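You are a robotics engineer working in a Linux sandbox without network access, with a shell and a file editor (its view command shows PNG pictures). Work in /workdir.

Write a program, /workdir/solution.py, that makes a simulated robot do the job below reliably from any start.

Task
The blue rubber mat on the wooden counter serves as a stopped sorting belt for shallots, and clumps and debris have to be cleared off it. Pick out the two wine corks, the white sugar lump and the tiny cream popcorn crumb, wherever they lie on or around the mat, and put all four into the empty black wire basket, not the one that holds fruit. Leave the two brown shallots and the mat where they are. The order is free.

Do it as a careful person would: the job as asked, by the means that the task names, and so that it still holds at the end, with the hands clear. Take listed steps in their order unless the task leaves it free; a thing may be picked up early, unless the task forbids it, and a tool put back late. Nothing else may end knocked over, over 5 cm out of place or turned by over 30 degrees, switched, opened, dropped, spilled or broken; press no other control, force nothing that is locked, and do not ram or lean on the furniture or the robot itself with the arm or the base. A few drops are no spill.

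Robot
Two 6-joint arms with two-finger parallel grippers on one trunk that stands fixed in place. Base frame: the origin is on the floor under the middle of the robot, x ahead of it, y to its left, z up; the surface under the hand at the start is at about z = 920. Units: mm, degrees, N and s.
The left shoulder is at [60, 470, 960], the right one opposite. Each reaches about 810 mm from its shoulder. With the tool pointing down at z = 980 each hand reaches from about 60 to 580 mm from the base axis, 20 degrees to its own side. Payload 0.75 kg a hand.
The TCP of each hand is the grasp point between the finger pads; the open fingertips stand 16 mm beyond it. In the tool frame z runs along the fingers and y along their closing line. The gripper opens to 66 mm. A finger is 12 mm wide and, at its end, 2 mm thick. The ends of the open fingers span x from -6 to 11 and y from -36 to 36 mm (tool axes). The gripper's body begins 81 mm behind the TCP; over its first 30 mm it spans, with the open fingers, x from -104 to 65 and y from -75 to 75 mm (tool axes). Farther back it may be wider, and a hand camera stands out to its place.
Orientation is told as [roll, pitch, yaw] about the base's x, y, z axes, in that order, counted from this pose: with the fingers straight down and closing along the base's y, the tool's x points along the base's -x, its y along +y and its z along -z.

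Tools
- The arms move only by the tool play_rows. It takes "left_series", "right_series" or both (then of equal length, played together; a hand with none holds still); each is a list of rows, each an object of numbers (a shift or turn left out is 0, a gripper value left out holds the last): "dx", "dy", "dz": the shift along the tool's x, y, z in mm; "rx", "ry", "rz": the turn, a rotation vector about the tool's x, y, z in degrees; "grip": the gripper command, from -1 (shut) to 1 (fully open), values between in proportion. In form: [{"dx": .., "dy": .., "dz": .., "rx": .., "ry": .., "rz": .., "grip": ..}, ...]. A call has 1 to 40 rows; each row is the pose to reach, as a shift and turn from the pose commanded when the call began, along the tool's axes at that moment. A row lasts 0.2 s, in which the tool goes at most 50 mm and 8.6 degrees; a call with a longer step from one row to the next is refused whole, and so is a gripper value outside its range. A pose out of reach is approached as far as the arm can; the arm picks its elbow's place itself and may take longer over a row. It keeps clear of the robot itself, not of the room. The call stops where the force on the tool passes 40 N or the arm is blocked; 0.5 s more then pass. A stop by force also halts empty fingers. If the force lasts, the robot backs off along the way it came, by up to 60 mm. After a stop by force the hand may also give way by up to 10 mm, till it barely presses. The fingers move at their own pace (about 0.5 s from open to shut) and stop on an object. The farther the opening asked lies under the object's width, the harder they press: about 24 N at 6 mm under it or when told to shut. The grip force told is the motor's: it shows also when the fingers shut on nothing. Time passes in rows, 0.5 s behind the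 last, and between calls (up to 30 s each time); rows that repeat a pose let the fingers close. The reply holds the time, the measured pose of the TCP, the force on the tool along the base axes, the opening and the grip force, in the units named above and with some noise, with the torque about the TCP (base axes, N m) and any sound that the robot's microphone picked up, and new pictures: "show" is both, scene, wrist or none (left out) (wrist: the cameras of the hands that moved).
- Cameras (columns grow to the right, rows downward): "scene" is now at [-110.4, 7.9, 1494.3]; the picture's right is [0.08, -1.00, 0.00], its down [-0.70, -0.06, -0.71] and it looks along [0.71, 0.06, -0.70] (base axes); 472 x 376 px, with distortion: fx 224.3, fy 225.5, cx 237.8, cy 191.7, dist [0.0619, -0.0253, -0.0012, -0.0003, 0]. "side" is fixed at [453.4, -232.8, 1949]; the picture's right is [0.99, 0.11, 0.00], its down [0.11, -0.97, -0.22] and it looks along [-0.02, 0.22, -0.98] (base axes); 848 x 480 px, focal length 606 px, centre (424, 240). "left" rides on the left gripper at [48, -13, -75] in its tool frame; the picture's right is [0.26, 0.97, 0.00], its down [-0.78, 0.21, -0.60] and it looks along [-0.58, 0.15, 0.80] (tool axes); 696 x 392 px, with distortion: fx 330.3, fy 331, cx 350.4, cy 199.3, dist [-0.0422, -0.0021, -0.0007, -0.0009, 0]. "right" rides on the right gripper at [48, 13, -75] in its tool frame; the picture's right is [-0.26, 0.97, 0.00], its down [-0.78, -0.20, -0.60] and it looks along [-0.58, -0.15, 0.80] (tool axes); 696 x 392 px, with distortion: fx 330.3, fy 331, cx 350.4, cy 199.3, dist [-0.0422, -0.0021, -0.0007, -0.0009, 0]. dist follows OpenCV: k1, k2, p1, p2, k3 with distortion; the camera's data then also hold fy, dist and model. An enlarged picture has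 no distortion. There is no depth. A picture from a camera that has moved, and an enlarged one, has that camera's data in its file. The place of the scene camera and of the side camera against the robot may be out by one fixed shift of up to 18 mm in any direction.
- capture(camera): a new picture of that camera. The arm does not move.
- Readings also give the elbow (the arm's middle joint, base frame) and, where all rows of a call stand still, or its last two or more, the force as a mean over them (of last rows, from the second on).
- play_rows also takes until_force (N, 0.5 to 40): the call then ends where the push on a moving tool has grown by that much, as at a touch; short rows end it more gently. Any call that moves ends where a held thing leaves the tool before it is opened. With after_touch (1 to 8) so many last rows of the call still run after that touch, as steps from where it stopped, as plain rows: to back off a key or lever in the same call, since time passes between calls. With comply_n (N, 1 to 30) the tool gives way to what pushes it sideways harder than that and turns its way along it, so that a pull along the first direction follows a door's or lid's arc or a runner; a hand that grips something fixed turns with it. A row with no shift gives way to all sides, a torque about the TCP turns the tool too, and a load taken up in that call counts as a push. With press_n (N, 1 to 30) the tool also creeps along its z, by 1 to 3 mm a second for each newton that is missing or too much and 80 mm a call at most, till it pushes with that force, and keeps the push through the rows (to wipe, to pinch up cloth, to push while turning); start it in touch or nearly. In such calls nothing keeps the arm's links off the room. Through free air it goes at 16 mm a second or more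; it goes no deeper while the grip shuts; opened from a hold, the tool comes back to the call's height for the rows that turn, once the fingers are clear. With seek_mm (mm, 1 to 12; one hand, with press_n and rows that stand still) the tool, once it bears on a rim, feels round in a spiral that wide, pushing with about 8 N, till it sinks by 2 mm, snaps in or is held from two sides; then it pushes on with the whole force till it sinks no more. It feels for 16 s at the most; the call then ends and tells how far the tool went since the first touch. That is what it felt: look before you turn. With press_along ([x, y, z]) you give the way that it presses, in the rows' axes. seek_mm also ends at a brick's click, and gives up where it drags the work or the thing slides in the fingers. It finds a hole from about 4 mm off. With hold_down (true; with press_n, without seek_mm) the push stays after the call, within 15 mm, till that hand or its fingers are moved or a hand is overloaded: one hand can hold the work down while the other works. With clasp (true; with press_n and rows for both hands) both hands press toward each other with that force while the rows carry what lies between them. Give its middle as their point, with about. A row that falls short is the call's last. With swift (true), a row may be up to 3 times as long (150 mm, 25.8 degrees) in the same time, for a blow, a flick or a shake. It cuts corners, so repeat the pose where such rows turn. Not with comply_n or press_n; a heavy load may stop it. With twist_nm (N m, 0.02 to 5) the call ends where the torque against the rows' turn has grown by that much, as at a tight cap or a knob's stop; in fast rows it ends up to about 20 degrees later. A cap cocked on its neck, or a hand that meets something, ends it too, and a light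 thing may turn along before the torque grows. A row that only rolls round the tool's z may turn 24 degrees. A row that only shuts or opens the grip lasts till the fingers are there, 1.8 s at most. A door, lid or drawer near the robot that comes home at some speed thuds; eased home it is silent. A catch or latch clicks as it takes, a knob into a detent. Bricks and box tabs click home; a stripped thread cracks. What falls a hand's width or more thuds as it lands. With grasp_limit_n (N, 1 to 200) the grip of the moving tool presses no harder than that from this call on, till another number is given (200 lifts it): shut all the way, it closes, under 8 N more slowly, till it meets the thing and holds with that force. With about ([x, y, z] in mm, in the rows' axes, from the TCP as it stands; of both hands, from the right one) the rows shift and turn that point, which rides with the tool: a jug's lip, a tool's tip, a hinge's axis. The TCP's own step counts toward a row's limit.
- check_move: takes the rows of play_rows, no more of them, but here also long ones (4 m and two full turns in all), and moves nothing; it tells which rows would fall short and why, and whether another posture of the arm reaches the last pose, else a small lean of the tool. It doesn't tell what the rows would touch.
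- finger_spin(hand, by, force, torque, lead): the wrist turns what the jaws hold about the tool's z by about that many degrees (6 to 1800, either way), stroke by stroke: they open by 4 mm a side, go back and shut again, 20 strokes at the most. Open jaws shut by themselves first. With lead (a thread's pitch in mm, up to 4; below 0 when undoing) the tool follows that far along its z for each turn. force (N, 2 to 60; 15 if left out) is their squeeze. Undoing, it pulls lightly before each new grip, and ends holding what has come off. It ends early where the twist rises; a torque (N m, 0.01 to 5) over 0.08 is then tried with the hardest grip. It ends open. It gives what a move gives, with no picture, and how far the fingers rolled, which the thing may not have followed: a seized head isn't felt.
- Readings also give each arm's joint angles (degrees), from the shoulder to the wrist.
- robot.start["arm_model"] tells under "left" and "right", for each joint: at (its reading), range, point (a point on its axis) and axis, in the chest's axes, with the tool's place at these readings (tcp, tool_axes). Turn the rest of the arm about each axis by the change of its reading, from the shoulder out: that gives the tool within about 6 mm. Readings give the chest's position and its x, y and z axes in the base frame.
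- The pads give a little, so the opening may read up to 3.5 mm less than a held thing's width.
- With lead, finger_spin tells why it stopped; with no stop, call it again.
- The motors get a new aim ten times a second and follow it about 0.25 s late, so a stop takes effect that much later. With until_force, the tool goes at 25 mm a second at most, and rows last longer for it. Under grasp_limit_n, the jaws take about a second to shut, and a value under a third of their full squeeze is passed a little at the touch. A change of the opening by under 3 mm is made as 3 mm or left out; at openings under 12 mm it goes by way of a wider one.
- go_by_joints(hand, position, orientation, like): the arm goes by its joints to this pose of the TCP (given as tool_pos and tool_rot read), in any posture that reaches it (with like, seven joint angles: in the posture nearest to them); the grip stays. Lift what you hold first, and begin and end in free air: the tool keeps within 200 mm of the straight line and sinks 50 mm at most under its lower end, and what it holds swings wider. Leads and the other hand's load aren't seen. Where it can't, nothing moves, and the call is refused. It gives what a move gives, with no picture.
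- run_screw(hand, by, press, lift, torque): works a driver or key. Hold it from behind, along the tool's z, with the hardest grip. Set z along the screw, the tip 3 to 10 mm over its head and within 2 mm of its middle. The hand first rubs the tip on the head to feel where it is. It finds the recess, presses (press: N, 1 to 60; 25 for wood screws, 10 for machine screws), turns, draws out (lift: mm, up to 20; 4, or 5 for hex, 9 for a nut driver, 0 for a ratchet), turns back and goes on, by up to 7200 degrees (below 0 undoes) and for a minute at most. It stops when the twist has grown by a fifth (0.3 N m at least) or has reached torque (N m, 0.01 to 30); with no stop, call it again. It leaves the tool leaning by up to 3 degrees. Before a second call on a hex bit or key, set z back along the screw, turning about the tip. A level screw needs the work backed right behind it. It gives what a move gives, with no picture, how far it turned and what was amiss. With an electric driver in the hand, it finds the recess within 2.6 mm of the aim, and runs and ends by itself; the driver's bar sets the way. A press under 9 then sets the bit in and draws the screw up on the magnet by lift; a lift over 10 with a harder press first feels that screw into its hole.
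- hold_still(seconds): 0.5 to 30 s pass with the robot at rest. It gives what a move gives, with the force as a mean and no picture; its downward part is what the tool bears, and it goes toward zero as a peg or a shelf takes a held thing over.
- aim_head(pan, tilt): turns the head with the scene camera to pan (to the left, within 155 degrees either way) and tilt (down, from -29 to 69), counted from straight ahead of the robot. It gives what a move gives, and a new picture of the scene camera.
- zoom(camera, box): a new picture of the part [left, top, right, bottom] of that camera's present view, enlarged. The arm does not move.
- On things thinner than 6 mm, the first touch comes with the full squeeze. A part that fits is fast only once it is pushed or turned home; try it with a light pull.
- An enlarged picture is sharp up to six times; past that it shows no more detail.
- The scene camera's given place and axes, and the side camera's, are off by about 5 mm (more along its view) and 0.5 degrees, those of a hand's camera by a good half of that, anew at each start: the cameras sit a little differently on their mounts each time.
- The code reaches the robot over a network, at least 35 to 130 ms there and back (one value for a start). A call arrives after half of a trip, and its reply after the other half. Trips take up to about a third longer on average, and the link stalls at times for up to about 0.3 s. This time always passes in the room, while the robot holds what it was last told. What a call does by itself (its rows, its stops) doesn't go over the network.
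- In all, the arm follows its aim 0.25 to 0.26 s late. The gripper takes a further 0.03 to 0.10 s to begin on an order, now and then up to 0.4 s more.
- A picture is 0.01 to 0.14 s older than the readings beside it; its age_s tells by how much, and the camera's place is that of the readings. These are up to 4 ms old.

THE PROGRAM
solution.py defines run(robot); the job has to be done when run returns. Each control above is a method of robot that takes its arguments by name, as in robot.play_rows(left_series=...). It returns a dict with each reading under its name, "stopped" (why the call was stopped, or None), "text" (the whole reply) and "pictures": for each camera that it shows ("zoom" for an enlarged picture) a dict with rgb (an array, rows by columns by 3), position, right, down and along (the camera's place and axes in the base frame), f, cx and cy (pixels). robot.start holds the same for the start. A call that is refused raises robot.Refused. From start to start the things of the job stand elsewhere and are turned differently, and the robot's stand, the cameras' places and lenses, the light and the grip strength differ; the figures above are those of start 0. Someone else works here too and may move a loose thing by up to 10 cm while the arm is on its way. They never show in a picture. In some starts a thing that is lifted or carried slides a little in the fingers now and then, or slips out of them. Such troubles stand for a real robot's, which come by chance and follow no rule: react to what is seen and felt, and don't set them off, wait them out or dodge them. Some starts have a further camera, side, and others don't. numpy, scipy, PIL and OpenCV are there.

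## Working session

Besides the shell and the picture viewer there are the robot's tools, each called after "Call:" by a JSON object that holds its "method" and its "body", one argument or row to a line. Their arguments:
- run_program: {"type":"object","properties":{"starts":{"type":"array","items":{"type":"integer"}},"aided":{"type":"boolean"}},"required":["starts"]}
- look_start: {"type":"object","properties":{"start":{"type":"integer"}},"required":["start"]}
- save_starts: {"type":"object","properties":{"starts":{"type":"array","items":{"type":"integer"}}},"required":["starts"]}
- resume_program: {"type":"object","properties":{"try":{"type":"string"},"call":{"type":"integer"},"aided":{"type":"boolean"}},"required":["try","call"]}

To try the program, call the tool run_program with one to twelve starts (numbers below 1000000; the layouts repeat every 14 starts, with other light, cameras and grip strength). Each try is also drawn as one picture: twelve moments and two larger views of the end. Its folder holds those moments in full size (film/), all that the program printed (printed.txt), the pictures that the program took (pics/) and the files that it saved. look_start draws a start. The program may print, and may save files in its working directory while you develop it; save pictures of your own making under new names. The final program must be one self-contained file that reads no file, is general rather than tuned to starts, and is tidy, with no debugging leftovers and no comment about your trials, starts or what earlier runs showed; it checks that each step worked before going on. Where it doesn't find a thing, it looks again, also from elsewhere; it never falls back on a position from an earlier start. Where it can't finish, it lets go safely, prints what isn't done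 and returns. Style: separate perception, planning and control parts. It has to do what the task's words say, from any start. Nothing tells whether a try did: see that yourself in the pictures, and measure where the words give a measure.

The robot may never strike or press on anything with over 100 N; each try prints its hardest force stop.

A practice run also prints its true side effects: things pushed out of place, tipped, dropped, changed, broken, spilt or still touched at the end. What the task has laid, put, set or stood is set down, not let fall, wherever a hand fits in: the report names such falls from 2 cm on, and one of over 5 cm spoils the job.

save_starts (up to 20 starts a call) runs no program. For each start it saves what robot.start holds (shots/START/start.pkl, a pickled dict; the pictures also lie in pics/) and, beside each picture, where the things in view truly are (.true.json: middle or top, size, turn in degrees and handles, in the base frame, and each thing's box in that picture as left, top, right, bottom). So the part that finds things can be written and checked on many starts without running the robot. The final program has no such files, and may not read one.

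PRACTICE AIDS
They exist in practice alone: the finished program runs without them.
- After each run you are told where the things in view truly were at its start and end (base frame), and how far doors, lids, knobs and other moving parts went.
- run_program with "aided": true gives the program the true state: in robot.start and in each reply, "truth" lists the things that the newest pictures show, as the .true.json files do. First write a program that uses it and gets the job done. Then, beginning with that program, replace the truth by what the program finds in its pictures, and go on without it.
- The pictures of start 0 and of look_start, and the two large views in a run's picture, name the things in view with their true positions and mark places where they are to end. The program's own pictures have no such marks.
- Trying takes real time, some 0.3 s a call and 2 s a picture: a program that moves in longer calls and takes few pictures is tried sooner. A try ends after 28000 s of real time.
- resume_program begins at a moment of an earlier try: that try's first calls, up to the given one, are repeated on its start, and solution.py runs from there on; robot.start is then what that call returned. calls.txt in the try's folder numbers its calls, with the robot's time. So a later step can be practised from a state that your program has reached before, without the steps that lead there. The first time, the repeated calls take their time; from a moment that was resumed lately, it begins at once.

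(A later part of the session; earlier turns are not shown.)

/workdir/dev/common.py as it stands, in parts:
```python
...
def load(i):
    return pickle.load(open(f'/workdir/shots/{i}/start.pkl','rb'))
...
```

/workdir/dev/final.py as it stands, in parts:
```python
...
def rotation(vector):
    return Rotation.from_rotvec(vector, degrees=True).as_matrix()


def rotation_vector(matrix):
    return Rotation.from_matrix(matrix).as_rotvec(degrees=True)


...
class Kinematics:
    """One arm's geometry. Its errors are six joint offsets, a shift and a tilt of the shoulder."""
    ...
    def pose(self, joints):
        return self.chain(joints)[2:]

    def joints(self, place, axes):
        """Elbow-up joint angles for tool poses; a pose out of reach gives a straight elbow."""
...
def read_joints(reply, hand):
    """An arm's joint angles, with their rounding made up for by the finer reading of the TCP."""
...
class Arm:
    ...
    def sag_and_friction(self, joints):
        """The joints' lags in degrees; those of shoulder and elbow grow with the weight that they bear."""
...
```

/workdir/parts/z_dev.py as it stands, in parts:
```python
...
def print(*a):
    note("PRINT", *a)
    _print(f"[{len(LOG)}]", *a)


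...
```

```bash
cd /workdir; sed -n '1,2p' runs/007_start2/log.txt | cut -c1-220;  grep -n "calibrate" runs/007_start*/log.txt | cut -c1-220; awk -F'[][ ]+' '($2>=47 && $2<=75) || ($2>=155 && $2<=222)' runs/007_start2/log.txt | cut -c1-200
```

```text
[  4    1.3] find_work Mat(centre=array([628.9, 125.5]), yaw=np.float64(-0.33306678525328226)) basket [ 697.9 -165.5] fruit [ 728.  -478.5] head [-0.  -0.   4.9  0.3  0.  -0. ]
[  6    1.3] take_in cork(467,20 y0 s0.95) cork(574,129 y0 s0.92) popco(469,175 y0 s0.81) sugar(672,183 y24 s0.91) shall(552,228 y78 s0.82) shall(753,230 y93 s0.90)
runs/007_start2/log.txt:16:[ 24   28.9] calibrate left [-0.8 -0.3 -0.1  1.5  1.3 -2.1  8.5  2.5 -0.6  0.   0.3  1.2 -0.5 -2.2 -0.1 -0.3  0. ] good 6/6
runs/007_start2/log.txt:30:[ 43   64.5] calibrate right [-1.1 -0.1 -0.2  2.7  0.7 -0.8  2.  -1.3  2.5 -0.   0.2 -3.5 -2.5 -1.3 -0.2 -0.1  0. ] good 6/6
runs/007_start5/log.txt:17:[ 25   33.9] calibrate left [ 0.6 -0.1 -0.3 -1.7  2.1 -1.2 -5.3 -0.1  1.3 -0.1  0.4 -3.1  3.3  3.2 -0.   0.  -0. ] good 6/6
runs/007_start5/log.txt:31:[ 44   69.9] calibrate right [  1.3   0.3   0.3  -3.4  -1.5   1.5 -10.5  -1.2   3.8  -0.3  -0.3   2.4   1.6  -5.9  -0.1  -0.1  -0. ] good 6/6
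runs/007_start8/log.txt:17:[ 24   30.6] calibrate left [-1.6  0.1  0.3  2.8  1.6 -0.3 -5.5 -9.8  1.1  0.3 -0.4  1.5 -0.5 -2.5 -0.  -0.  -0. ] good 6/6
runs/007_start8/log.txt:31:[ 43   68.0] calibrate right [ -0.4  -0.   -0.1  -0.3   1.4   0.5 -15.9 -10.1   1.7   0.1   0.1  -0.8   1.6   2.3  -0.3  -0.   -0. ] good 6/6
runs/007_start9/log.txt:17:[ 24   31.0] calibrate left [  0.6  -0.4   0.4  -2.3  -0.5   3.5 -12.7   3.3   1.9  -0.    0.1  -4.3   1.6   3.5   0.3  -0.1   0. ] good 6/6
runs/007_start9/log.txt:31:[ 43   70.0] calibrate right [  0.6   0.6  -0.2  -2.5  -0.2   1.3 -18.2   2.5   3.4  -0.2  -0.3   0.3  -3.    0.3   0.    0.   -0. ] good 6/6
[ 47   84.4] follow left to [ 425.3  200.9 1082.7] err [-2.4 -1.2 -0.2] F [-9.7, 9.8, -5.6] w 37.1
[ 49   86.6] follow left to [ 436.3  192.9 1010.2] err [0.7 1.2 0.6] F [-11.4, 7.8, -2.8] w 37.1
[ 51   87.7] take_in cork*(469,10 y114 s0.82) cork(574,128 y0 s0.94) popco(469,174 y0 s0.83) shall(552,232 y63 s0.88)
[ 52   89.7] follow left to [ 436.8  191.3 1010.3] err [-0.1  1.8 -1.3] F [-11.5, 9.1, -6.2] w 37.1
[ 52   89.7] REACH left popco(469,174 y0 s0.83) yaw -36 lean 26 open 37 bend 86 cost 0.2 tcp [468.2 174.9 942. ]
[ 53   92.5] follow left to [461.8 174.7 947.7] err [ 1.6 -0.8 -0. ] F [-9.8, 7.4, 0.9] w 37.1
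[ 54   93.9] follow left to [463.8 173.4 942.9] err [-0.7 -0.9  1.3] F [1.7, -2.5, 5.5] w 37.1
[ 55   95.1] follow left to [463.8 173.4 942.9] err [-1.1 -0.4  0.3] F [-11.4, 7.6, -0.6] w 36.9
[ 56   96.2] follow left to [463.8 173.4 942.9] err [-0.3  0.   0.4] F [-13.3, 9.9, -1.1] w 36.7
[ 56   96.2] approach left err [-0.3  0.   0.4] joints [-0.   0.  -0.2 -0.   0.4 -0.2] force [-13.3, 9.9, -1.1]
[ 59   99.5] grip left (0, 5) width 0.0 force 0.1
[ 60  101.3] grip left (np.float64(36.71647280652607),) width 37.1 force 0.0
[ 61  103.7] follow left to [ 436.8  191.3 1010.3] err [-0.7 -1.1 -4. ] F [-0.2, 1.6, -10.2] w 37.1
[ 61  103.7] PRINT the fingers shut to 0 mm on the popcorn crumb
[ 62  107.5] follow left to [ 260.  470. 1160.] err [0.9 1.7 0.3] F [8.8, -0.2, 9.0] w 37.1
[ 64  107.5] take_in cork(467,20 y0 s0.95) cork(574,129 y0 s0.92) popco(484,126 y0 s0.81) sugar(672,183 y24 s0.91) shall(552,228 y78 s0.82) shall(753,230 y93 s0.90)
[ 64  107.5] survey MAP cork(467,20 y0 s0.95) cork(574,129 y0 s0.92) popco(484,126 y0 s0.81) sugar(672,183 y24 s0.91) shall(552,228 y78 s0.82) shall(753,230 y93 s0.90) | stored 
[ 64  107.5] next_transfer taker right cost 15.0 diff 0.7
[ 64  107.5] >pick left popco(484,126 y0 s0.81) yaw -39 lean 28 open 37 bend 78 cost 0.3
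[ 65  114.3] follow left to [ 440.5  155.4 1083.2] err [ 1.4  2.6 -3.4] F [-11.1, 9.4, -6.3] w 37.1
[ 67  116.5] follow left to [ 450.4  147.3 1008.8] err [-1.7 -1.1  1.1] F [-11.5, 9.5, -4.6] w 37.1
[ 69  117.7] take_in cork(466,19 y0 s0.88) popco(484,125 y0 s0.82) shall(552,230 y75 s0.82)
[ 70  120.0] follow left to [ 452.2  144.7 1009.9] err [-0.9  0.  -1. ] F [-12.8, 10.9, -5.4] w 37.1
[ 70  120.0] REACH left popco(484,125 y0 s0.82) yaw -39 lean 27 open 37 bend 76 cost 0.2 tcp [483.  126.3 942. ]
[ 71  122.8] follow left to [477.1 126.2 947.8] err [ 1.4  0.8 -0.3] F [-12.9, 10.0, -1.9] w 37.1
[ 72  124.2] follow left to [479.  124.7 943. ] err [ 0.6 -1.   1.8] F [3.6, -1.4, 5.5] w 37.1
[ 73  125.3] follow left to [479.  124.7 943. ] err [ 0.4 -0.8  0.3] F [8.2, -7.2, 10.2] w 37.1
[ 73  125.3] approach left err [ 0.4 -0.8  0.3] joints [ 0.1 -0.   0.  -0.4 -0.4  0.5] force [8.2, -7.2, 10.2]
[155  262.1] take_in sugar(516,-11 y54 s0.94) cork(465,23 y0 s0.95) cork(576,134 y0 s0.71) shall(760,238 y87 s0.71)
[156  265.1] follow right to [ 490.1  -38.1 1003.4] err [ 1.2 -0.2  1.9] F [9.3, 7.2, 7.7] w 36.2
[156  265.1] REACH right sugar(516,-11 y54 s0.94) yaw 54 lean 30 open 36 bend 41 cost 1.6 tcp [515.2 -12.3 942.1]
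[157  267.9] follow right to [509.8  -9.5 943.1] err [-1.3 -0.4 -2.7] F [-13.2, -14.1, 0.3] w 36.2
[158  269.1] follow right to [509.8  -9.5 943.1] err [-0.8  0.2 -2.7] F [-20.9, -19.1, -3.4] w 36.2
[159  270.2] follow right to [509.8  -9.5 943.1] err [ 0.2 -0.4  0.9] F [8.1, 7.8, 1.0] w 36.2
[160  271.6] follow right to [511.3  -7.3 938.4] err [ 1.4 -0.1  2. ] F [-20.0, -21.4, -3.6] w 36.2
[161  272.8] follow right to [511.3  -7.3 938.4] err [0.5 1.4 2.4] F [17.9, 17.2, 2.0] w 36.2
[162  273.9] follow right to [511.3  -7.3 938.4] err [-0.2  0.7  1.8] F [21.8, 22.8, 4.1] w 36.2
[163  275.1] follow right to [511.3  -7.3 938.4] err [0.4 0.5 1.8] F [12.9, 13.7, 15.5] w 35.9
[164  276.3] follow right to [511.3  -7.3 938.4] err [-0.   0.4  2. ] F [-8.7, -7.2, 2.6] w 36.0
[164  276.3] approach right err [-0.   0.4  2. ] joints [ 0.  -0.  -0.3 -0.1  0.2 -0.1] force [-8.7, -7.2, 2.6]
[167  279.0] grip right (0, 12) width 17.3 force 12.8
[168  281.5] follow right to [ 490.1  -38.1 1003.4] err [ -2.5   0.5 -10.8] F [6.2, 6.6, -4.2] w 17.3
[169  285.1] follow right to [ 694.5 -149.3 1095.7] err [ 0.2 -0.6  1. ] F [-28.6, -13.4, -9.6] w 17.3
[170  285.1] REACH right sugar(715,-149 y28 s0.94) yaw 28 lean 48 open 30 bend 28 cost 10.7 tcp [ 710.  -151.7  955.4]
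[171  289.7] follow right to [ 706.  -143.5  963.5] err [ 0.2 -2.7 -4.3] F [-28.2, -14.1, -3.8] w 17.3
[172  290.8] follow right to [ 706.  -143.5  963.5] err [-0.7  1.5  4.2] F [-32.5, -17.3, -4.6] w 17.3
[173  292.1] STOPPED stopped in row 3 (right hand): the force on the tool passed its limit at 40 N (the readings are from after the stop); the commanded pose is now the measured one [0.6, -1.1, 2.0] [
[174  295.9] follow right to [ 694.5 -149.3 1095.7] err [ 1.1 -0.1 -5.6] F [5.1, 1.6, -5.8] w 17.3
[174  295.9] PRINT the right arm was stopped: stopped in row 3 (right hand): the force on the tool passed its limit at 40 N (the readings are from after the stop); the commanded pose is now the measur
[175  299.6] follow right to [ 512.4   -9.4 1000.8] err [-1.1  1.1 -2.5] F [-3.5, -3.9, 2.6] w 17.3
[176  299.6] REACH right sugar(518,-13 y48 s0.94) yaw 48 lean 30 open 30 bend 42 cost 4.2 tcp [516.9 -14.  943.1]
[177  302.5] follow right to [513.1  -8.6 944.4] err [ 2.  -0.1  2.7] F [-17.1, -17.2, -4.5] w 17.3
[178  303.7] follow right to [513.1  -8.6 944.4] err [1.2 0.  1.3] F [-0.3, 0.3, 0.4] w 17.3
[179  305.1] follow right to [513.   -8.7 940. ] err [-0.1  0.7  1. ] F [-7.2, -7.4, 2.4] w 17.3
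[180  306.3] follow right to [513.   -8.7 940. ] err [-0.6  0.2  1. ] F [-19.6, -19.1, -3.6] w 17.3
[181  307.4] follow right to [513.   -8.7 940. ] err [0.9 0.7 1. ] F [19.5, 19.9, 5.6] w 17.3
[182  308.6] follow right to [513.   -8.7 940. ] err [0.9 0.6 0.9] F [1.5, 0.6, 4.6] w 17.3
[183  309.8] follow right to [513.   -8.7 940. ] err [-0.3 -0.6  1. ] F [-12.1, -12.7, -0.9] w 17.3
[183  309.8] approach right err [-0.3 -0.6  1. ] joints [ 0.  -0.1 -0.1 -0.2  0.4  0.1] force [-12.1, -12.7, -0.9]
[186  311.3] grip right (30.3,) width 30.4 force 0.4
[187  313.7] follow right to [ 512.4   -9.4 1000.8] err [-1.  -0.7 -8.3] F [16.6, 17.3, 2.1] w 30.3
[188  318.6] follow right to [ 260. -470. 1160.] err [-0.  -0.3 -0.9] F [8.2, 1.6, 9.0] w 30.3
[190  318.6] take_in sugar(519,-14 y48 s0.92) cork(467,21 y0 s0.94) cork(575,130 y0 s0.92) shall(553,229 y78 s0.84) shall(753,230 y93 s0.90)
[190  318.6] survey MAP sugar(519,-14 y48 s0.92) cork(467,21 y0 s0.94) cork(575,130 y0 s0.92) shall(553,229 y78 s0.84) shall(753,230 y93 s0.90) | stored popco(721,-172 y148 s0.82)
[190  318.6] next_transfer taker None cost 11.7 diff 1.3
[190  318.6] >pick right sugar(519,-14 y48 s0.92) yaw 50 lean 29 open 38 bend 41 cost 1.3
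[191  325.4] follow right to [ 484.   -46.3 1078. ] err [ 0.7 -1.9 -1.6] F [-14.3, -15.1, -7.0] w 38.2
[192  325.4] sight_basket 3.0 [ 694.9 -165.5]
[193  327.5] follow right to [ 491.1  -39.3 1004.1] err [1.2 0.8 4.9] F [0.6, -0.8, 6.1] w 38.2
[195  328.7] take_in sugar(518,-13 y48 s0.94) cork(466,23 y0 s0.92) shall(760,238 y87 s0.70)
[196  331.4] follow right to [ 489.8  -38.2 1004.1] err [-0.7 -2.  -4. ] F [2.8, 3.0, 5.0] w 38.2
[196  331.4] REACH right sugar(518,-13 y48 s0.94) yaw 49 lean 29 open 39 bend 41 cost 1.1 tcp [516.9 -14.8 942.1]
[197  334.1] follow right to [511.4 -11.6 943.5] err [0.2 0.7 0.7] F [-18.5, -20.3, -3.1] w 38.2
[198  335.5] follow right to [513.1  -9.6 938.8] err [-0.1  1.1  2.2] F [-14.7, -15.8, -0.5] w 38.2
[199  336.7] follow right to [513.1  -9.6 938.8] err [0.1 1.2 2.1] F [-6.7, -7.3, 4.8] w 38.2
[200  337.8] follow right to [513.1  -9.6 938.8] err [0.2 1.2 2. ] F [7.4, 8.1, 10.8] w 38.2
[201  339.0] follow right to [513.1  -9.6 938.8] err [0.2 1.2 2. ] F [15.3, 17.6, 11.7] w 38.1
[202  340.2] follow right to [513.1  -9.6 938.8] err [0.1 1.  2. ] F [19.5, 21.7, 13.9] w 38.2
[202  340.2] approach right err [0.1 1.  2. ] joints [ 0.  -0.2  0.2  0.1 -0.5 -0.1] force [19.5, 21.7, 13.9]
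[205  343.3] grip right (0, 12) width 17.3 force 9.8
[206  345.7] follow right to [ 489.8  -38.2 1004.1] err [ -2.2  -0.3 -11.8] F [9.7, 11.6, -1.8] w 17.3
[207  349.4] follow right to [ 689.4 -144.2 1096.2] err [1.4 0.3 5.7] F [-14.4, -5.0, -3.0] w 17.3
[208  349.4] REACH right sugar(710,-143 y28 s0.94) yaw 29 lean 47 open 30 bend 27 cost 9.9 tcp [ 704.9 -146.3  956. ]
[209  353.9] follow right to [ 700.9 -138.3  963.9] err [-1.9 -1.9  0.1] F [7.6, 3.2, 7.0] w 17.3
[210  355.1] follow right to [ 700.9 -138.3  963.9] err [-0.6 -0.5 -2.8] F [-32.1, -16.6, -5.1] w 17.3
[211  356.2] follow right to [ 700.9 -138.3  963.9] err [ 0.3  1.3 -1.8] F [30.3, 16.4, 2.2] w 17.3
[212  357.4] follow right to [ 700.9 -138.3  963.9] err [-0.1  0.2 -2.5] F [22.0, 12.0, -2.8] w 17.3
[213  358.6] follow right to [ 700.9 -138.3  963.9] err [-0.5 -0.2 -0.4] F [11.2, 6.1, -4.3] w 17.3
[214  360.2] follow right to [ 700.9 -138.3  953.7] err [ 1.8 -1.1  5.6] F [-31.6, -16.8, -4.1] w 17.3
[215  361.4] follow right to [ 700.9 -138.3  953.7] err [-2.3 -0.1 -3.9] F [10.7, 5.0, 6.3] w 17.3
[216  362.5] follow right to [ 700.9 -138.3  953.7] err [2.3 0.3 3. ] F [-30.9, -16.8, -3.8] w 17.3
[217  363.9] STOPPED stopped in row 3 (right hand): the force on the tool passed its limit at 40 N (the readings are from after the stop); the commanded pose is now the measured one [0.7, 0.4, 0.3] [-
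[218  367.9] follow right to [ 689.4 -144.2 1096.2] err [ 0.6  0.8 -6. ] F [16.2, 8.4, 1.3] w 17.3
[218  367.9] PRINT the right arm was stopped: stopped in row 3 (right hand): the force on the tool passed its limit at 40 N (the readings are from after the stop); the commanded pose is now the measur
[219  371.6] follow right to [ 511.9   -9.3 1000.8] err [-2.3 -2.3 -1.4] F [-6.5, -7.1, -0.6] w 17.3
[220  371.6] REACH right sugar(518,-13 y46 s0.94) yaw 47 lean 30 open 30 bend 41 cost 4.2 tcp [516.4 -13.9 943.1]
[221  374.6] follow right to [512.7  -8.5 944.4] err [2.8 1.7 1.6] F [-20.1, -19.2, -4.3] w 17.3
[222  375.8] follow right to [512.7  -8.5 944.4] err [0.4 1.2 2.4] F [22.6, 24.2, 2.1] w 17.3
```

View /workdir/runs/007_start2/film.png

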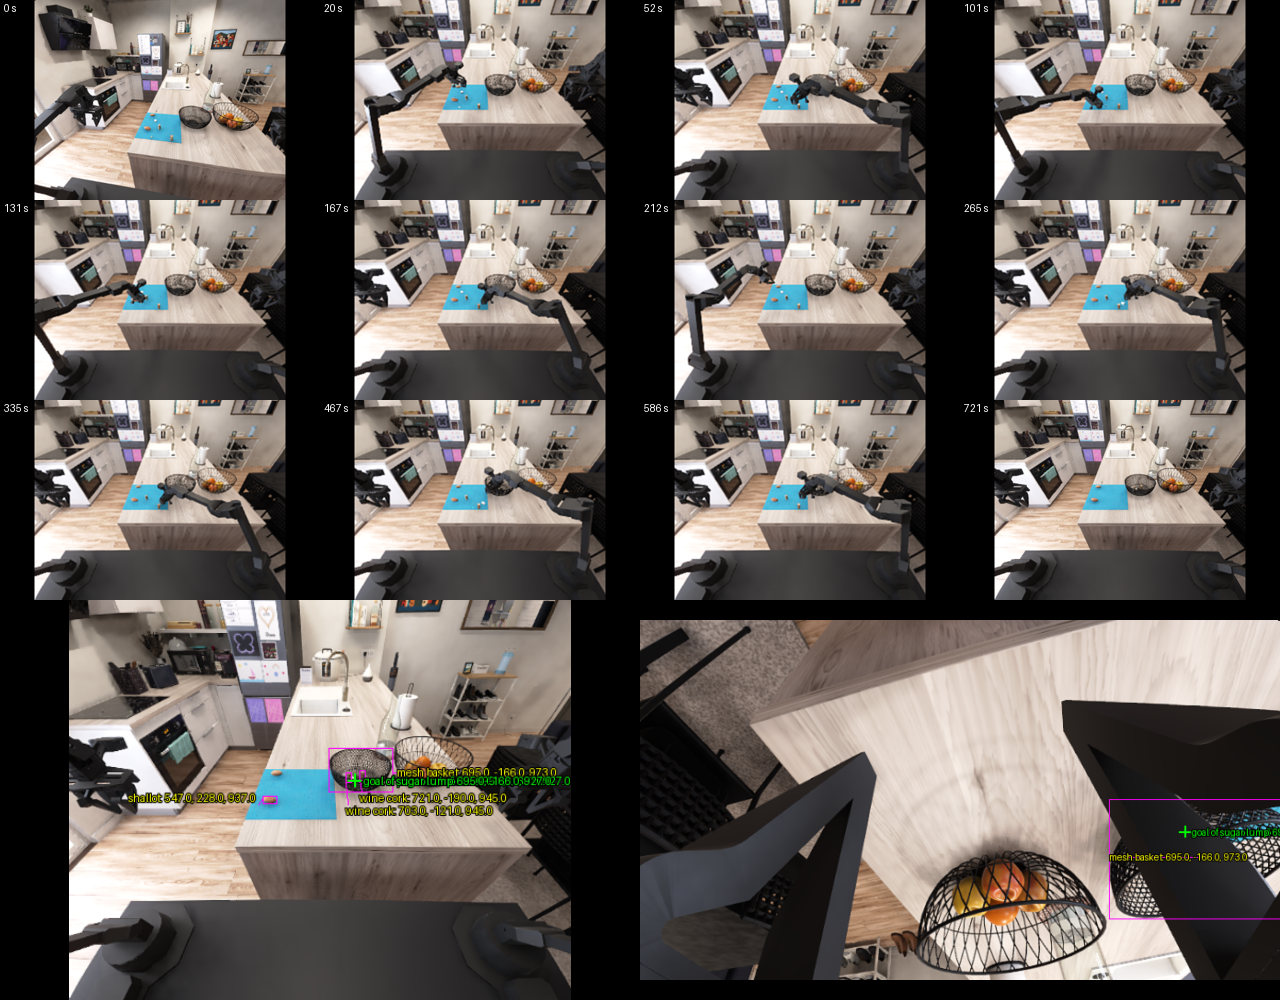

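```bash
cd /workdir/dev; cat > t6.py <<'EOF'
import pickle,sys
from final import *
np.set_printoptions(precision=2,suppress=True,linewidth=220)
def track(run,hand,measured_axes=False):
    L=pickle.load(open(f'../runs/{run}/log.pkl','rb')); K=Kinematics(hand)
    q=read_joints(L[0],hand); p,R=K.pose(q); out=[]
    for i,d in enumerate(L):
        if d['call']=='play_rows' and hand+'_series' in d['kw']:
            r=d['kw'][hand+'_series'][-1]; v=np.array([r.get(k,0) for k in ('dx','dy','dz','rx','ry','rz')],float)
            A=K.pose(q)[1] if measured_axes else R
            p=p+A@v[:3]; R=rotation(A@v[3:])@R
            q0=q; q=read_joints(d,hand)
            if d['stopped']: p,R=K.pose(q)
            qc=K.joints(p,R)
            pl,ax=K.pose(q); J=np.zeros((6,6))
            for j in range(6):
                p2,a2=K.pose(q+0.01*np.eye(6)[j]); J[:3,j]=(p2-pl)/1000/np.radians(.01); J[3:,j]=rotation_vector(a2@ax.T)/.01
            tau=J.T@np.r_[d[hand+'_force'],d[hand+'_torque']]
            out.append(dict(i=i+1,q=q,dq=q-q0,e=qc-q,qc=qc,tau=tau,n=len(d['kw'][hand+'_series']),stopped=bool(d['stopped']),F=d[hand+'_force'],J=J))
        elif hand+'_tool_pos' in d:
            q=read_joints(d,hand)
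    return out
if __name__=='__main__':
    for m in (False,True):
        o=track(sys.argv[1],sys.argv[2],m); print(m,[np.abs(x['e']).max().round(1) for x in o[::12]])
    o=track(sys.argv[1],sys.argv[2],False)
    a,b=map(int,sys.argv[3:5])
    for x in o:
        if a<=x['i']<=b: print(x['i'],x['n'],'dq',x['dq'],'e',x['e'],'tau',x['tau'],'S' if x['stopped'] else '')
EOF
python3 t6.py 007_start2 right 150 220
```

```text
False [np.float64(1.1), np.float64(0.6), np.float64(2.6), np.float64(2.2), np.float64(0.8), np.float64(1.3), np.float64(1.3), np.float64(1.2), np.float64(1.1), np.float64(1.7), np.float64(1.2), np.float64(1.2), np.float64(1.5), np.float64(1.1), np.float64(0.4), np.float64(1.4), np.float64(1.4), np.float64(1.9)]
True [np.float64(1.0), np.float64(1.3), np.float64(3.3), np.float64(3.6), np.float64(1.1), np.float64(3.4), np.float64(3.6), np.float64(1.5), np.float64(4.5), np.float64(4.4), np.float64(2.9), np.float64(1.6), np.float64(3.3), np.float64(2.1), np.float64(3.4), np.float64(17.4), np.float64(13.6), np.float64(7.0)]
151 20 dq [ 43.64  58.89 -42.9    2.92 -41.84 -12.2 ] e [-0.15  0.12 -0.63  1.   -0.34 -0.45] tau [-0.08  1.81  5.27 -0.15  4.1   0.  ] 
153 7 dq [ 0.04  6.72 -0.44  0.59  0.29 -0.5 ] e [ 0.06  0.25 -0.49  0.59  0.02 -0.12] tau [-0.01 -2.02 -0.76 -0.03  0.4  -0.  ] 
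156 1 dq [ 0.16  0.09  0.05 -0.38 -0.29  0.6 ] e [ 0.14 -0.87  0.7   0.44 -0.65  0.15] tau [-0.85 -3.74 -4.71 -0.05 -2.36  0.01] 
157 11 dq [ 0.9   9.7  -4.76 -0.4  -4.73  0.6 ] e [ 0.07  0.16 -0.59  0.72 -0.35 -0.3 ] tau [-0.27  0.58  4.19 -0.05  3.71  0.07] 
158 3 dq [-0.07  0.14 -0.21  0.28 -0.02 -0.8 ] e [-0.25  0.13 -1.03  0.86  0.42 -0.41] tau [ 1.01  2.58  6.91  0.08  5.08 -0.  ] 
159 3 dq [-0.14 -0.   -0.69  0.12  0.71  0.1 ] e [-0.19 -1.07 -0.79  0.72  0.11  0.21] tau [-0.15 -0.38 -2.19 -0.13 -1.6  -0.1 ] 
160 4 dq [ 0.02  0.91 -0.89 -0.12 -0.29  0.2 ] e [ 0.21  0.03 -0.34  0.57 -0.54  0.27] tau [-0.47  2.69  7.02 -0.17  5.19  0.06] 
161 3 dq [ 0.15 -0.   -0.02  0.01 -0.12  0.1 ] e [ 0.14 -2.23  0.95  0.54 -0.63  0.23] tau [-0.52 -1.77 -5.7  -0.11 -4.48 -0.06] 
162 3 dq [-0.02 -0.18  0.4   0.09 -0.11 -0.3 ] e [-0.16 -2.13  1.04  0.42 -0.62  0.21] tau [ 0.18 -2.94 -7.58  0.09 -5.52 -0.03] 
163 3 dq [ 0.   -0.07  0.18 -0.2  -0.29  0.6 ] e [-0.21  0.25  1.    0.5  -0.27  0.14] tau [ 0.25 -9.81 -9.36  0.32 -4.21  0.02] 
164 3 dq [ 0.01  0.13 -0.36  0.    0.52 -0.4 ] e [-0.26  0.28  0.37  0.72 -0.08 -0.23] tau [ 0.75 -1.83  0.83  0.1   1.32 -0.03] 
167 3 dq [-0.22  0.17 -0.41 -0.    0.56 -0.1 ] e [-0.04  0.11  0.78  0.72 -0.64 -0.13] tau [1.12 0.26 4.75 0.22 4.04 0.02] 
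168 9 dq [ -0.4  -10.45   8.27   0.4    2.99  -0.2 ] e [-0.28 -2.42  0.38  0.53 -0.01 -0.12] tau [ 0.09  2.44 -0.45  0.   -1.59  0.01] 
169 15 dq [-17.36   8.67 -21.08  -4.59 -18.47   7.4 ] e [-0.32 -0.6   0.57  0.49 -1.07 -0.09] tau [0.64 2.9  6.44 0.14 5.22 0.01] 
171 19 dq [-0.22 10.28  1.41  0.4  -1.02 -0.9 ] e [-0.03 -0.33  0.    0.54 -0.2  -0.06] tau [ 0.03  2.39  5.77  0.01  4.32 -0.01] 
172 3 dq [ 0.37  0.48 -2.6  -0.21  2.21  0.6 ] e [ 0.12 -0.56  0.63  0.53 -1.01  0.06] tau [-0.48  2.66  6.46 -0.17  5.14 -0.08] 
173 3 dq [-0.1  -0.26  1.87  0.4  -1.9  -0.2 ] e [-0.  0. -0.  0.  0. -0.] tau [ 0.17  3.06  5.13 -0.06  3.55 -0.05] S
174 16 dq [ -0.13 -10.07  -0.5   -0.09   0.59  -0.2 ] e [-0.06 -1.28 -0.85 -0.24  0.43  0.14] tau [-0.62  4.42  2.03 -0.05  0.06  0.05] 
175 15 dq [19.12 -4.47 14.13 -0.82 13.85  2.3 ] e [-0.22  0.93 -0.4   1.03  0.65 -0.5 ] tau [-0.14 -1.64  0.01 -0.13  0.78 -0.06] 
177 11 dq [-0.54  4.89 -0.63  1.11  0.24 -1.1 ] e [-0.14  0.83 -0.53  0.6   0.54 -0.22] tau [ 0.05  3.01  6.33 -0.    4.39 -0.  ] 
178 3 dq [ 0.31  0.01  0.2  -1.   -0.06  0.5 ] e [ 0.02 -0.04  0.37  0.96  0.11  0.01] tau [ 0.29 -0.32 -0.22  0.02 -0.1  -0.04] 
179 4 dq [-0.02  0.25  0.31  0.59 -0.21  0.3 ] e [-0.14  0.87  0.37  0.99  0.35 -0.28] tau [ 0.04 -1.71  0.75 -0.06  1.18 -0.07] 
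180 3 dq [ 0.    0.15 -0.42  0.    0.71 -0.6 ] e [-0.2   0.83 -0.07  0.73  0.25 -0.21] tau [ 0.43  2.43  6.49  0.05  4.66 -0.05] 
181 3 dq [-0.01 -0.11  0.41 -0.2  -0.93  0.4 ] e [-0.23 -0.89  0.48  0.83  0.25 -0.07] tau [ 0.04 -3.66 -7.32  0.   -4.85 -0.01] 
182 3 dq [-0.08 -0.    0.01  0.3   0.01 -0.1 ] e [-0.14  0.92 -0.16  0.77  1.04 -0.29] tau [-0.45 -3.   -2.13 -0.21 -0.72 -0.03] 
183 3 dq [ 0.1  -0.01 -0.2  -0.4   0.8   0.1 ] e [ 0.01  0.99 -0.03  0.83  0.66 -0.35] tau [-0.12  0.48  3.43  0.07  2.68  0.02] 
186 3 dq [ 0.12  0.01  0.01 -0.1  -0.09  0.1 ] e [-0.11  0.97 -0.05  0.92  0.76 -0.45] tau [ 0.29 -6.3  -5.68  0.15 -2.31  0.05] 
187 9 dq [-0.16 -4.87  0.5   0.39 -0.17 -0.2 ] e [-0.38 -1.35 -0.35  0.99  0.51 -0.49] tau [ 0.16 -0.49 -4.84  0.06 -4.08  0.02] 
188 22 dq [-46.25 -70.61  47.81   1.02  47.56   3.  ] e [ 1.5   1.18 -1.76 -1.25  1.62  1.39] tau [ 0.37 -0.57 -3.92  0.42 -2.32 -0.04] 
191 20 dq [ 45.33  58.09 -42.03  -0.3  -42.51  -5.7 ] e [-0.39  1.43 -1.84  1.3   0.84 -0.6 ] tau [-0.38  2.22  6.08 -0.05  4.62  0.04] 
193 7 dq [-0.1   6.68 -0.26  0.87 -0.65 -0.5 ] e [-0.14  1.56 -1.51  0.93  1.29 -0.27] tau [-0.59 -3.32 -2.01 -0.24 -0.19 -0.05] 
196 1 dq [ 0.36  0.46  0.24 -0.98  1.01  1.1 ] e [-0.13  1.3  -0.9   1.05  1.26  0.02] tau [ 0.09 -3.14 -3.    0.1  -1.47  0.03] 
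197 11 dq [ 0.35  9.96 -6.63  0.29 -4.11  0.4 ] e [-0.03  0.88 -0.79  0.93  0.22 -0.1 ] tau [-0.65  2.88  7.12 -0.13  5.51  0.01] 
198 4 dq [ 0.11  0.61 -0.4  -0.17 -0.5   0.  ] e [-0.11  0.88 -0.45  0.99  0.06 -0.5 ] tau [-0.38  1.16  4.91 -0.04  4.2   0.04] 
199 3 dq [-0.01  0.03 -0.03 -0.   -0.04  0.  ] e [-0.35  0.86  0.59  1.16 -0.03 -0.66] tau [-0.31 -2.54  0.43 -0.04  1.6   0.08] 
200 3 dq [-0.01 -0.    0.03 -0.   -0.06  0.  ] e [-0.43  0.52  0.88  1.23 -0.06 -0.82] tau [ 0.19 -6.67 -5.97  0.01 -2.45  0.03] 
201 3 dq [-0.02 -0.06  0.13  0.09 -0.15 -0.1 ] e [-0.49  0.29  1.04  1.2   0.07 -0.88] tau [ 0.83 -7.5  -8.79  0.13 -4.67  0.01] 
202 3 dq [-0.03 -0.18  0.37  0.09 -0.34 -0.2 ] e [-0.5   1.13  0.9   0.96  1.02 -0.73] tau [  0.76  -9.21 -11.04   0.13  -6.08   0.01] 
205 3 dq [-0.29 -0.13  0.21  0.1  -0.02 -0.5 ] e [-0.2   1.26  0.69  0.86  1.04 -0.23] tau [-0.23 -7.2  -6.84 -0.02 -3.16  0.02] 
206 9 dq [ 0.03 -9.32  5.88 -0.12  5.79  0.7 ] e [-0.45 -1.47 -0.03  0.91  0.48 -0.48] tau [ 0.76  1.22 -2.46  0.2  -2.85 -0.  ] 
207 15 dq [-17.96   8.31 -21.24   0.41 -18.74   1.6 ] e [-0.28  0.52  0.27  0.49 -0.24 -0.28] tau [ 1.54  0.46  2.52  0.21  2.51 -0.06] 
209 19 dq [-0.07  9.15  3.41  0.21 -1.38 -0.8 ] e [-0.04  1.17 -0.28  0.16  0.48  0.02] tau [-0.45 -4.59 -3.89 -0.   -1.73  0.04] 
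210 3 dq [ 0.18  1.35 -2.37 -0.7   1.72  1.2 ] e [-0.03  0.99 -0.93  0.56  0.67 -0.4 ] tau [0.03 3.24 6.83 0.03 5.2  0.01] 
211 3 dq [-0.07  0.    0.15  0.91 -0.85 -1.  ] e [-0.24 -1.35 -0.34  0.28  0.55 -0.3 ] tau [ 0.41 -1.07 -5.22  0.08 -4.44 -0.01] 
212 3 dq [-0.04 -0.03  0.03 -0.11  0.34  0.3 ] e [-0.2  -1.52 -0.52 -0.18  1.08 -0.03] tau [ 0.41  1.65 -2.57  0.12 -3.32  0.01] 
213 3 dq [ 0.   -0.22  0.01 -0.1   0.22  0.  ] e [-0.02 -1.45 -1.09 -0.39  0.92  0.01] tau [ 0.15  3.09  0.14  0.15 -1.12  0.11] 
214 5 dq [-0.    0.63 -0.39 -0.8  -0.3   0.1 ] e [ 0.06  0.93 -0.65  0.19  0.41 -0.06] tau [-0.36  2.59  6.34 -0.03  4.97  0.04] 
215 3 dq [ 0.02  0.08  0.98  1.1   0.32 -0.5 ] e [ 0.08  1.02 -0.5  -0.18  0.61  0.16] tau [-0.4  -4.21 -4.09 -0.11 -2.09 -0.02] 
216 3 dq [ 0.04  0.48 -1.62 -0.99 -0.14  0.9 ] e [ 0.06  0.7  -0.28  0.14  0.18 -0.06] tau [-0.51  2.71  6.36 -0.06  5.1   0.01] 
217 3 dq [-0.   -0.11  0.66  0.9   0.36 -0.7 ] e [ 0.  0. -0.  0.  0.  0.] tau [ 0.01  2.93  4.07 -0.07  2.64 -0.01] S
218 17 dq [  0.02 -11.39   0.88  -0.42  -0.92   0.5 ] e [-0.09 -1.05 -0.73 -0.1   0.55 -0.12] tau [-0.02  1.6  -1.47 -0.02 -1.97 -0.01] 
219 15 dq [18.75 -4.77 14.62 -2.59 13.51  1.7 ] e [-0.24  1.5  -1.19  0.96  0.89 -0.41] tau [-0.22 -0.18  1.65 -0.02  1.45  0.02] 
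```

```bash
cd /workdir/dev; cat > t7.py <<'EOF'
from t6 import *
import matplotlib
EOF
python3 t7.py 2>&1 | tail -1; cat > t7.py <<'EOF'
from t6 import *
class A(Arm):
    def __init__(s,hand): s.hand=hand; s.kinematics=Kinematics(hand); s.roughness=np.ones(6)
run,hand=sys.argv[1:3]; a=A(hand)
o=track(run,hand)
for x in o[int(sys.argv[3]):int(sys.argv[4])]:
    sag,fr=a.sag_and_friction(x['q'])
    print('%3d %2d'%(x['i'],x['n']),'q',x['q'].round(0),'dq',x['dq'].round(1),'e-sag',x['e']-sag,'fr',fr[1:3],'S' if x['stopped'] else '')
EOF
python3 t7.py 006_start0 right 0 75 | sed 's/  */ /g' | column -t | cut -c1-200
```

```text
ModuleNotFoundError: No module named 'matplotlib'bash: column: command not found
Exception ignored on flushing sys.stdout:
BrokenPipeError: [Errno 32] Broken pipe
```

```bash
cd /workdir/dev; cat > t7.py <<'EOF'
from t6 import *
class A(Arm):
    def __init__(s,hand): s.hand=hand; s.kinematics=Kinematics(hand); s.roughness=np.ones(6)
run,hand=sys.argv[1:3]; a=A(hand)
o=track(run,hand)
f=lambda v,p:' '.join(p%x for x in v)
for x in o[int(sys.argv[3]):int(sys.argv[4])]:
    sag,fr=a.sag_and_friction(x['q'])
    print('%3d %2d'%(x['i'],x['n']),'q',f(x['q'][:3],'%3.0f'),'|dq',f(x['dq'],'%5.1f'),'|e',f(x['e']-sag,'%5.2f'),'|',f(fr[1:3],'%.2f'),'S' if x['stopped'] else '')
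EOF
python3 t7.py 006_start0 right 0 64
```

```text
 27 19 q  70  13  48 |dq  69.9  32.6 -42.8  -1.7   0.0   7.4 |e -0.30  0.65  0.09  0.89 -0.31  0.08 | 0.94 0.47 
 30 13 q  61  22  52 |dq  -8.8   9.0   4.6  16.3 -17.7 -53.5 |e -0.52  0.92  0.70  1.07 -0.11 -0.25 | 1.02 0.52 
 33 12 q  73  27  54 |dq  12.4   4.5   1.0 -15.9 -26.4  48.3 |e -0.08  1.10  0.16  0.56 -0.26  0.32 | 1.07 0.57 
 36  8 q  65  26  56 |dq  -8.6  -0.5   2.9  -1.2  -7.5   1.5 |e -0.57 -1.40  0.77  0.88 -0.66 -0.20 | 1.07 0.58 
 39 10 q  44  23  55 |dq -20.8  -3.3  -1.1  16.6  11.7 -28.7 |e -0.60 -1.19  0.29  1.32 -0.29 -0.65 | 1.04 0.57 
 42 12 q  61  18  58 |dq  17.2  -5.0   2.8 -21.1  21.5  52.7 |e -0.12 -1.30  0.70  0.58 -0.06  0.20 | 0.99 0.53 
 45 18 q  -0 -33 101 |dq -61.6 -51.0  43.0   7.3  11.2 -28.2 |e -0.55 -0.55  0.69  0.33  0.22 -0.26 | 0.63 0.50 
 48 21 q  53  26  58 |dq  53.8  59.3 -43.2  18.9 -39.0 -33.7 |e -0.09  0.97  0.38  1.25 -0.68 -0.60 | 1.06 0.57 
 50  7 q  54  33  59 |dq   0.1   6.7   1.0   0.8  -0.9  -0.7 |e -0.06  1.24  0.34  0.95 -0.00 -0.18 | 1.10 0.57 
 53  1 q  54  33  58 |dq   0.0   0.1  -0.5  -0.5   0.0   1.2 |e  0.13  1.17 -0.24  0.49  0.03  0.36 | 1.10 0.57 
 54 11 q  56  43  52 |dq   2.2  10.0  -6.7  -0.7  -3.5   1.4 |e  0.20  1.18 -0.06  0.65 -0.34  0.10 | 1.14 0.57 
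 55  4 q  56  44  51 |dq   0.2   1.0  -0.9   0.0  -0.4  -0.4 |e  0.14  1.11  0.20  1.08 -0.34 -0.08 | 1.15 0.57 
 56  3 q  56  44  51 |dq  -0.1  -0.2   0.3   0.1   0.1   0.6 |e -0.26 -1.24  0.82  1.08 -0.35 -0.07 | 1.15 0.57 
 59  3 q  56  44  51 |dq  -0.1  -0.0  -0.1   0.0   0.1   0.1 |e -0.17 -1.23  0.89  1.07 -0.49 -0.17 | 1.15 0.57 
 60  9 q  54  33  58 |dq  -2.0 -10.4   7.3   0.4   3.6  -1.7 |e -0.29 -1.54  1.09  1.15 -0.00 -0.41 | 1.10 0.57 
 61 14 q  36  17  72 |dq -18.0 -16.2  13.8 -15.6 -13.5  30.5 |e -0.40 -1.40  1.33  0.60 -0.84 -0.25 | 1.02 0.59 
 63 19 q  36  30  73 |dq   0.3  12.9   0.8  -0.4  -1.1   0.0 |e -0.05  1.18  0.61  0.67 -0.27 -0.21 | 1.08 0.56 
 64  5 q  36  31  72 |dq  -0.4   1.1  -0.7   0.4   0.6  -0.1 |e -0.16  1.32  0.09  0.79  0.04 -0.10 | 1.08 0.56 
 65  3 q  36  31  72 |dq   0.2   0.0  -0.0  -0.6  -0.0   0.4 |e  0.17  1.42  0.89  0.79 -0.39 -0.40 | 1.08 0.56 
 66  3 q  36  31  72 |dq   0.0   0.1   0.0   0.5  -0.3  -0.6 |e  0.19  1.46  0.99  0.91 -0.20 -0.42 | 1.08 0.56 
 67  3 q  36  31  72 |dq   0.1   0.0  -0.0  -0.3   0.1   0.3 |e  0.13  1.51  1.11  0.78  0.33 -0.14 | 1.08 0.56 
 68  3 q  36  31  72 |dq  -0.2   0.0  -0.1   0.5   0.3  -0.1 |e -0.08  1.55  1.32  0.63  0.19 -0.05 | 1.08 0.56 
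 71  3 q  36  31  72 |dq   0.2  -0.0   0.0   0.0   0.1   0.0 |e -0.29  1.56  1.31  0.63  0.10 -0.05 | 1.08 0.56 
 72 17 q  36  18  73 |dq  -0.4 -13.4   0.6  -0.5   0.2   0.1 |e -0.18 -1.43  0.53  0.58 -0.54 -0.04 | 1.02 0.59 
 73 10 q  38  20  54 |dq   2.0   2.0 -19.0  -1.9  49.4   3.4 |e -0.09  0.90  0.33  0.65 -0.10  0.02 | 1.00 0.51 
 76 16 q  -1 -33 101 |dq -38.4 -53.0  47.2  -0.9   4.1  -1.0 |e -0.33 -0.53  0.67 -0.01  0.37 -0.19 | 0.63 0.50 
111 20 q  70  26  54 |dq  70.9  59.2 -47.5 -12.0 -19.9  45.2 |e -0.10  0.81  0.14  0.61 -0.27  0.12 | 1.05 0.54 
113  7 q  70  32  54 |dq   0.2   6.5   0.2  -0.0   0.4  -0.2 |e -0.12  0.93  0.73  0.72 -0.13 -0.02 | 1.08 0.54 
116  1 q  70  32  55 |dq  -0.3  -0.2   0.4   0.5  -0.8  -1.1 |e -0.39 -1.75  0.88  0.88 -0.53 -0.47 | 1.08 0.54 
117 11 q  68  36  60 |dq  -1.7   4.1   5.0   0.1  -9.8  -0.5 |e -0.11  1.21  0.45  0.49  0.02  0.22 | 1.10 0.54 
118  3 q  68  37  59 |dq   0.2   0.7  -0.8  -0.4   1.0   0.6 |e  0.07  0.87  0.16  0.72  0.01  0.10 | 1.10 0.54 
119  4 q  68  37  59 |dq  -0.1   0.2   0.2   0.3  -0.8   0.0 |e -0.19  0.75  1.15  0.86 -0.59 -0.30 | 1.10 0.54 
120  3 q  68  37  60 |dq  -0.1  -0.5   0.6   0.1  -0.4  -0.4 |e -0.20 -1.59  0.83  0.48 -0.37 -0.01 | 1.10 0.54 
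121  3 q  68  37  59 |dq   0.0   0.3  -0.2  -0.3   0.3   0.4 |e -0.08  1.05  0.02  0.59 -0.07  0.19 | 1.10 0.54 
124  3 q  68  37  59 |dq  -0.0   0.1  -0.1  -0.1  -0.0   0.3 |e -0.05  0.97  0.10  0.70 -0.05 -0.11 | 1.10 0.54 
125  9 q  70  32  54 |dq   1.6  -5.0  -4.9   0.5  10.2  -1.0 |e  0.09 -1.72  0.31  0.79 -0.33 -0.21 | 1.08 0.54 
126 15 q  39  20  65 |dq -30.4 -12.4  10.4  11.3 -16.9 -36.9 |e -0.45 -1.46  1.39  0.81 -0.78 -0.43 | 1.02 0.57 
128 19 q  39  33  66 |dq  -0.3  13.2   0.8  -0.1  -0.5  -0.1 |e -0.09  1.14  0.66  0.43 -0.33  0.03 | 1.08 0.54 
129  3 q  39  33  65 |dq   0.2   0.1  -1.0  -0.1   0.7   0.3 |e  0.10  0.18  0.26  0.44 -0.14 -0.10 | 1.09 0.55 
130  3 q  39  33  65 |dq   0.0  -0.2   0.4  -0.3  -0.1   0.0 |e -0.20 -1.35  1.09  0.78 -0.63 -0.52 | 1.08 0.55 
131  5 q  39  33  65 |dq   0.0   0.9   0.4   0.3  -0.6   0.0 |e -0.22  1.47  0.76  0.98 -0.14 -0.66 | 1.09 0.54 
132  3 q  39  34  65 |dq  -0.2   0.3  -0.7   0.5   0.7  -0.8 |e -0.14  1.40  0.32  0.50  0.02  0.01 | 1.09 0.54 
133  3 q  39  34  65 |dq   0.1  -0.2   0.5  -0.5  -0.4   0.6 |e  0.04 -1.09  0.84  0.26 -0.14  0.38 | 1.09 0.54 
134  3 q  39  34  64 |dq   0.0   0.3  -0.7  -0.1   0.8   0.4 |e -0.13  1.31  0.81  0.44 -0.49  0.03 | 1.09 0.54 
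135  3 q  39  34  65 |dq  -0.1  -0.1   0.3   0.3  -0.5  -0.3 |e -0.15 -1.24  1.71  0.44 -0.87 -0.35 | 1.09 0.54 
138  3 q  39  34  65 |dq   0.0  -0.0   0.0   0.0  -0.1   0.0 |e -0.18 -1.21  1.71  0.44 -0.79 -0.35 | 1.09 0.54 
139 17 q  39  20  66 |dq  -0.0 -14.1   1.3  -0.5  -0.4  -0.2 |e -0.04 -1.37  0.62  0.56 -0.29 -0.21 | 1.02 0.57 
140  8 q  38  20  54 |dq  -1.4   0.5 -12.3   1.8  33.2  -5.2 |e -0.33  1.00  0.39  0.48 -0.06 -0.37 | 1.00 0.51 
143 16 q  -0 -33 101 |dq -37.6 -53.1  47.0  -2.1   3.9  -0.8 |e -0.64 -0.48  0.57  0.19  0.51 -0.38 | 0.63 0.50 
174 20 q  64  25  54 |dq  63.8  58.6 -47.2   2.6 -20.9  -1.4 |e -0.15  0.77  0.46  0.85 -0.77 -0.10 | 1.04 0.55 
176  7 q  64  31  55 |dq   0.1   5.4   0.8  -0.2  -1.0   0.0 |e -0.06  1.12  0.66  0.68 -0.26  0.10 | 1.07 0.54 
179  1 q  64  31  55 |dq   0.1   0.1   0.1  -0.1   0.5   0.7 |e  0.01 -1.54  0.72  0.74 -0.21 -0.10 | 1.07 0.54 
180 11 q  64  36  58 |dq   0.3   5.4   3.2   0.2  -8.9  -1.0 |e  0.07  0.72  1.39  0.79 -0.85  0.13 | 1.10 0.54 
181  3 q  64  35  60 |dq  -0.1  -0.5   1.5  -0.1  -1.1   0.8 |e -0.13 -1.57  0.76  0.58 -0.15  0.23 | 1.10 0.54 
182  3 q  64  35  59 |dq   0.0   0.0  -0.5  -0.2   0.7  -0.3 |e  0.01  0.84 -0.03  0.74  0.12  0.06 | 1.10 0.54 
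183  4 q  64  36  59 |dq   0.0   0.6  -0.4   0.3  -0.5   0.5 |e  0.03  0.88  0.30  0.78 -0.36 -0.11 | 1.10 0.54 
184  3 q  64  36  59 |dq  -0.0   0.0   0.3  -0.2  -0.0  -0.4 |e -0.01  0.90  1.06  0.68 -0.51 -0.37 | 1.10 0.54 
187  3 q  64  36  59 |dq  -0.0   0.2   0.3  -0.1  -0.2  -0.3 |e -0.01  0.73  0.73  0.78 -0.36 -0.07 | 1.10 0.54 
188  9 q  64  30  55 |dq  -0.1  -6.1  -4.1   0.1   9.4   0.6 |e -0.30 -1.41 -0.14  0.95  0.30 -0.08 | 1.07 0.54 
189 16 q  33  23  57 |dq -31.4  -7.1   1.6   2.7  -7.1  -9.1 |e -0.33 -1.39  1.24  0.61 -0.76 -0.21 | 1.04 0.56 
191 19 q  33  36  57 |dq   0.1  12.9   0.7  -0.4  -1.0   0.5 |e -0.05  1.12  0.84  0.57 -0.45 -0.25 | 1.10 0.54 
192  5 q  33  37  57 |dq  -0.1   0.9  -0.6   0.2   0.4  -0.5 |e -0.19  1.26  0.48  0.63 -0.21 -0.29 | 1.10 0.54 
193  3 q  33  37  57 |dq  -0.0   0.4   0.4  -0.0  -0.0   0.0 |e -0.09  1.06  1.24  0.41 -0.64  0.14 | 1.10 0.54 
194  3 q  33  37  57 |dq   0.0  -0.0   0.1  -0.2  -0.1   0.6 |e -0.04 -1.55  1.15  0.52 -0.63 -0.26 | 1.10 0.54 
```

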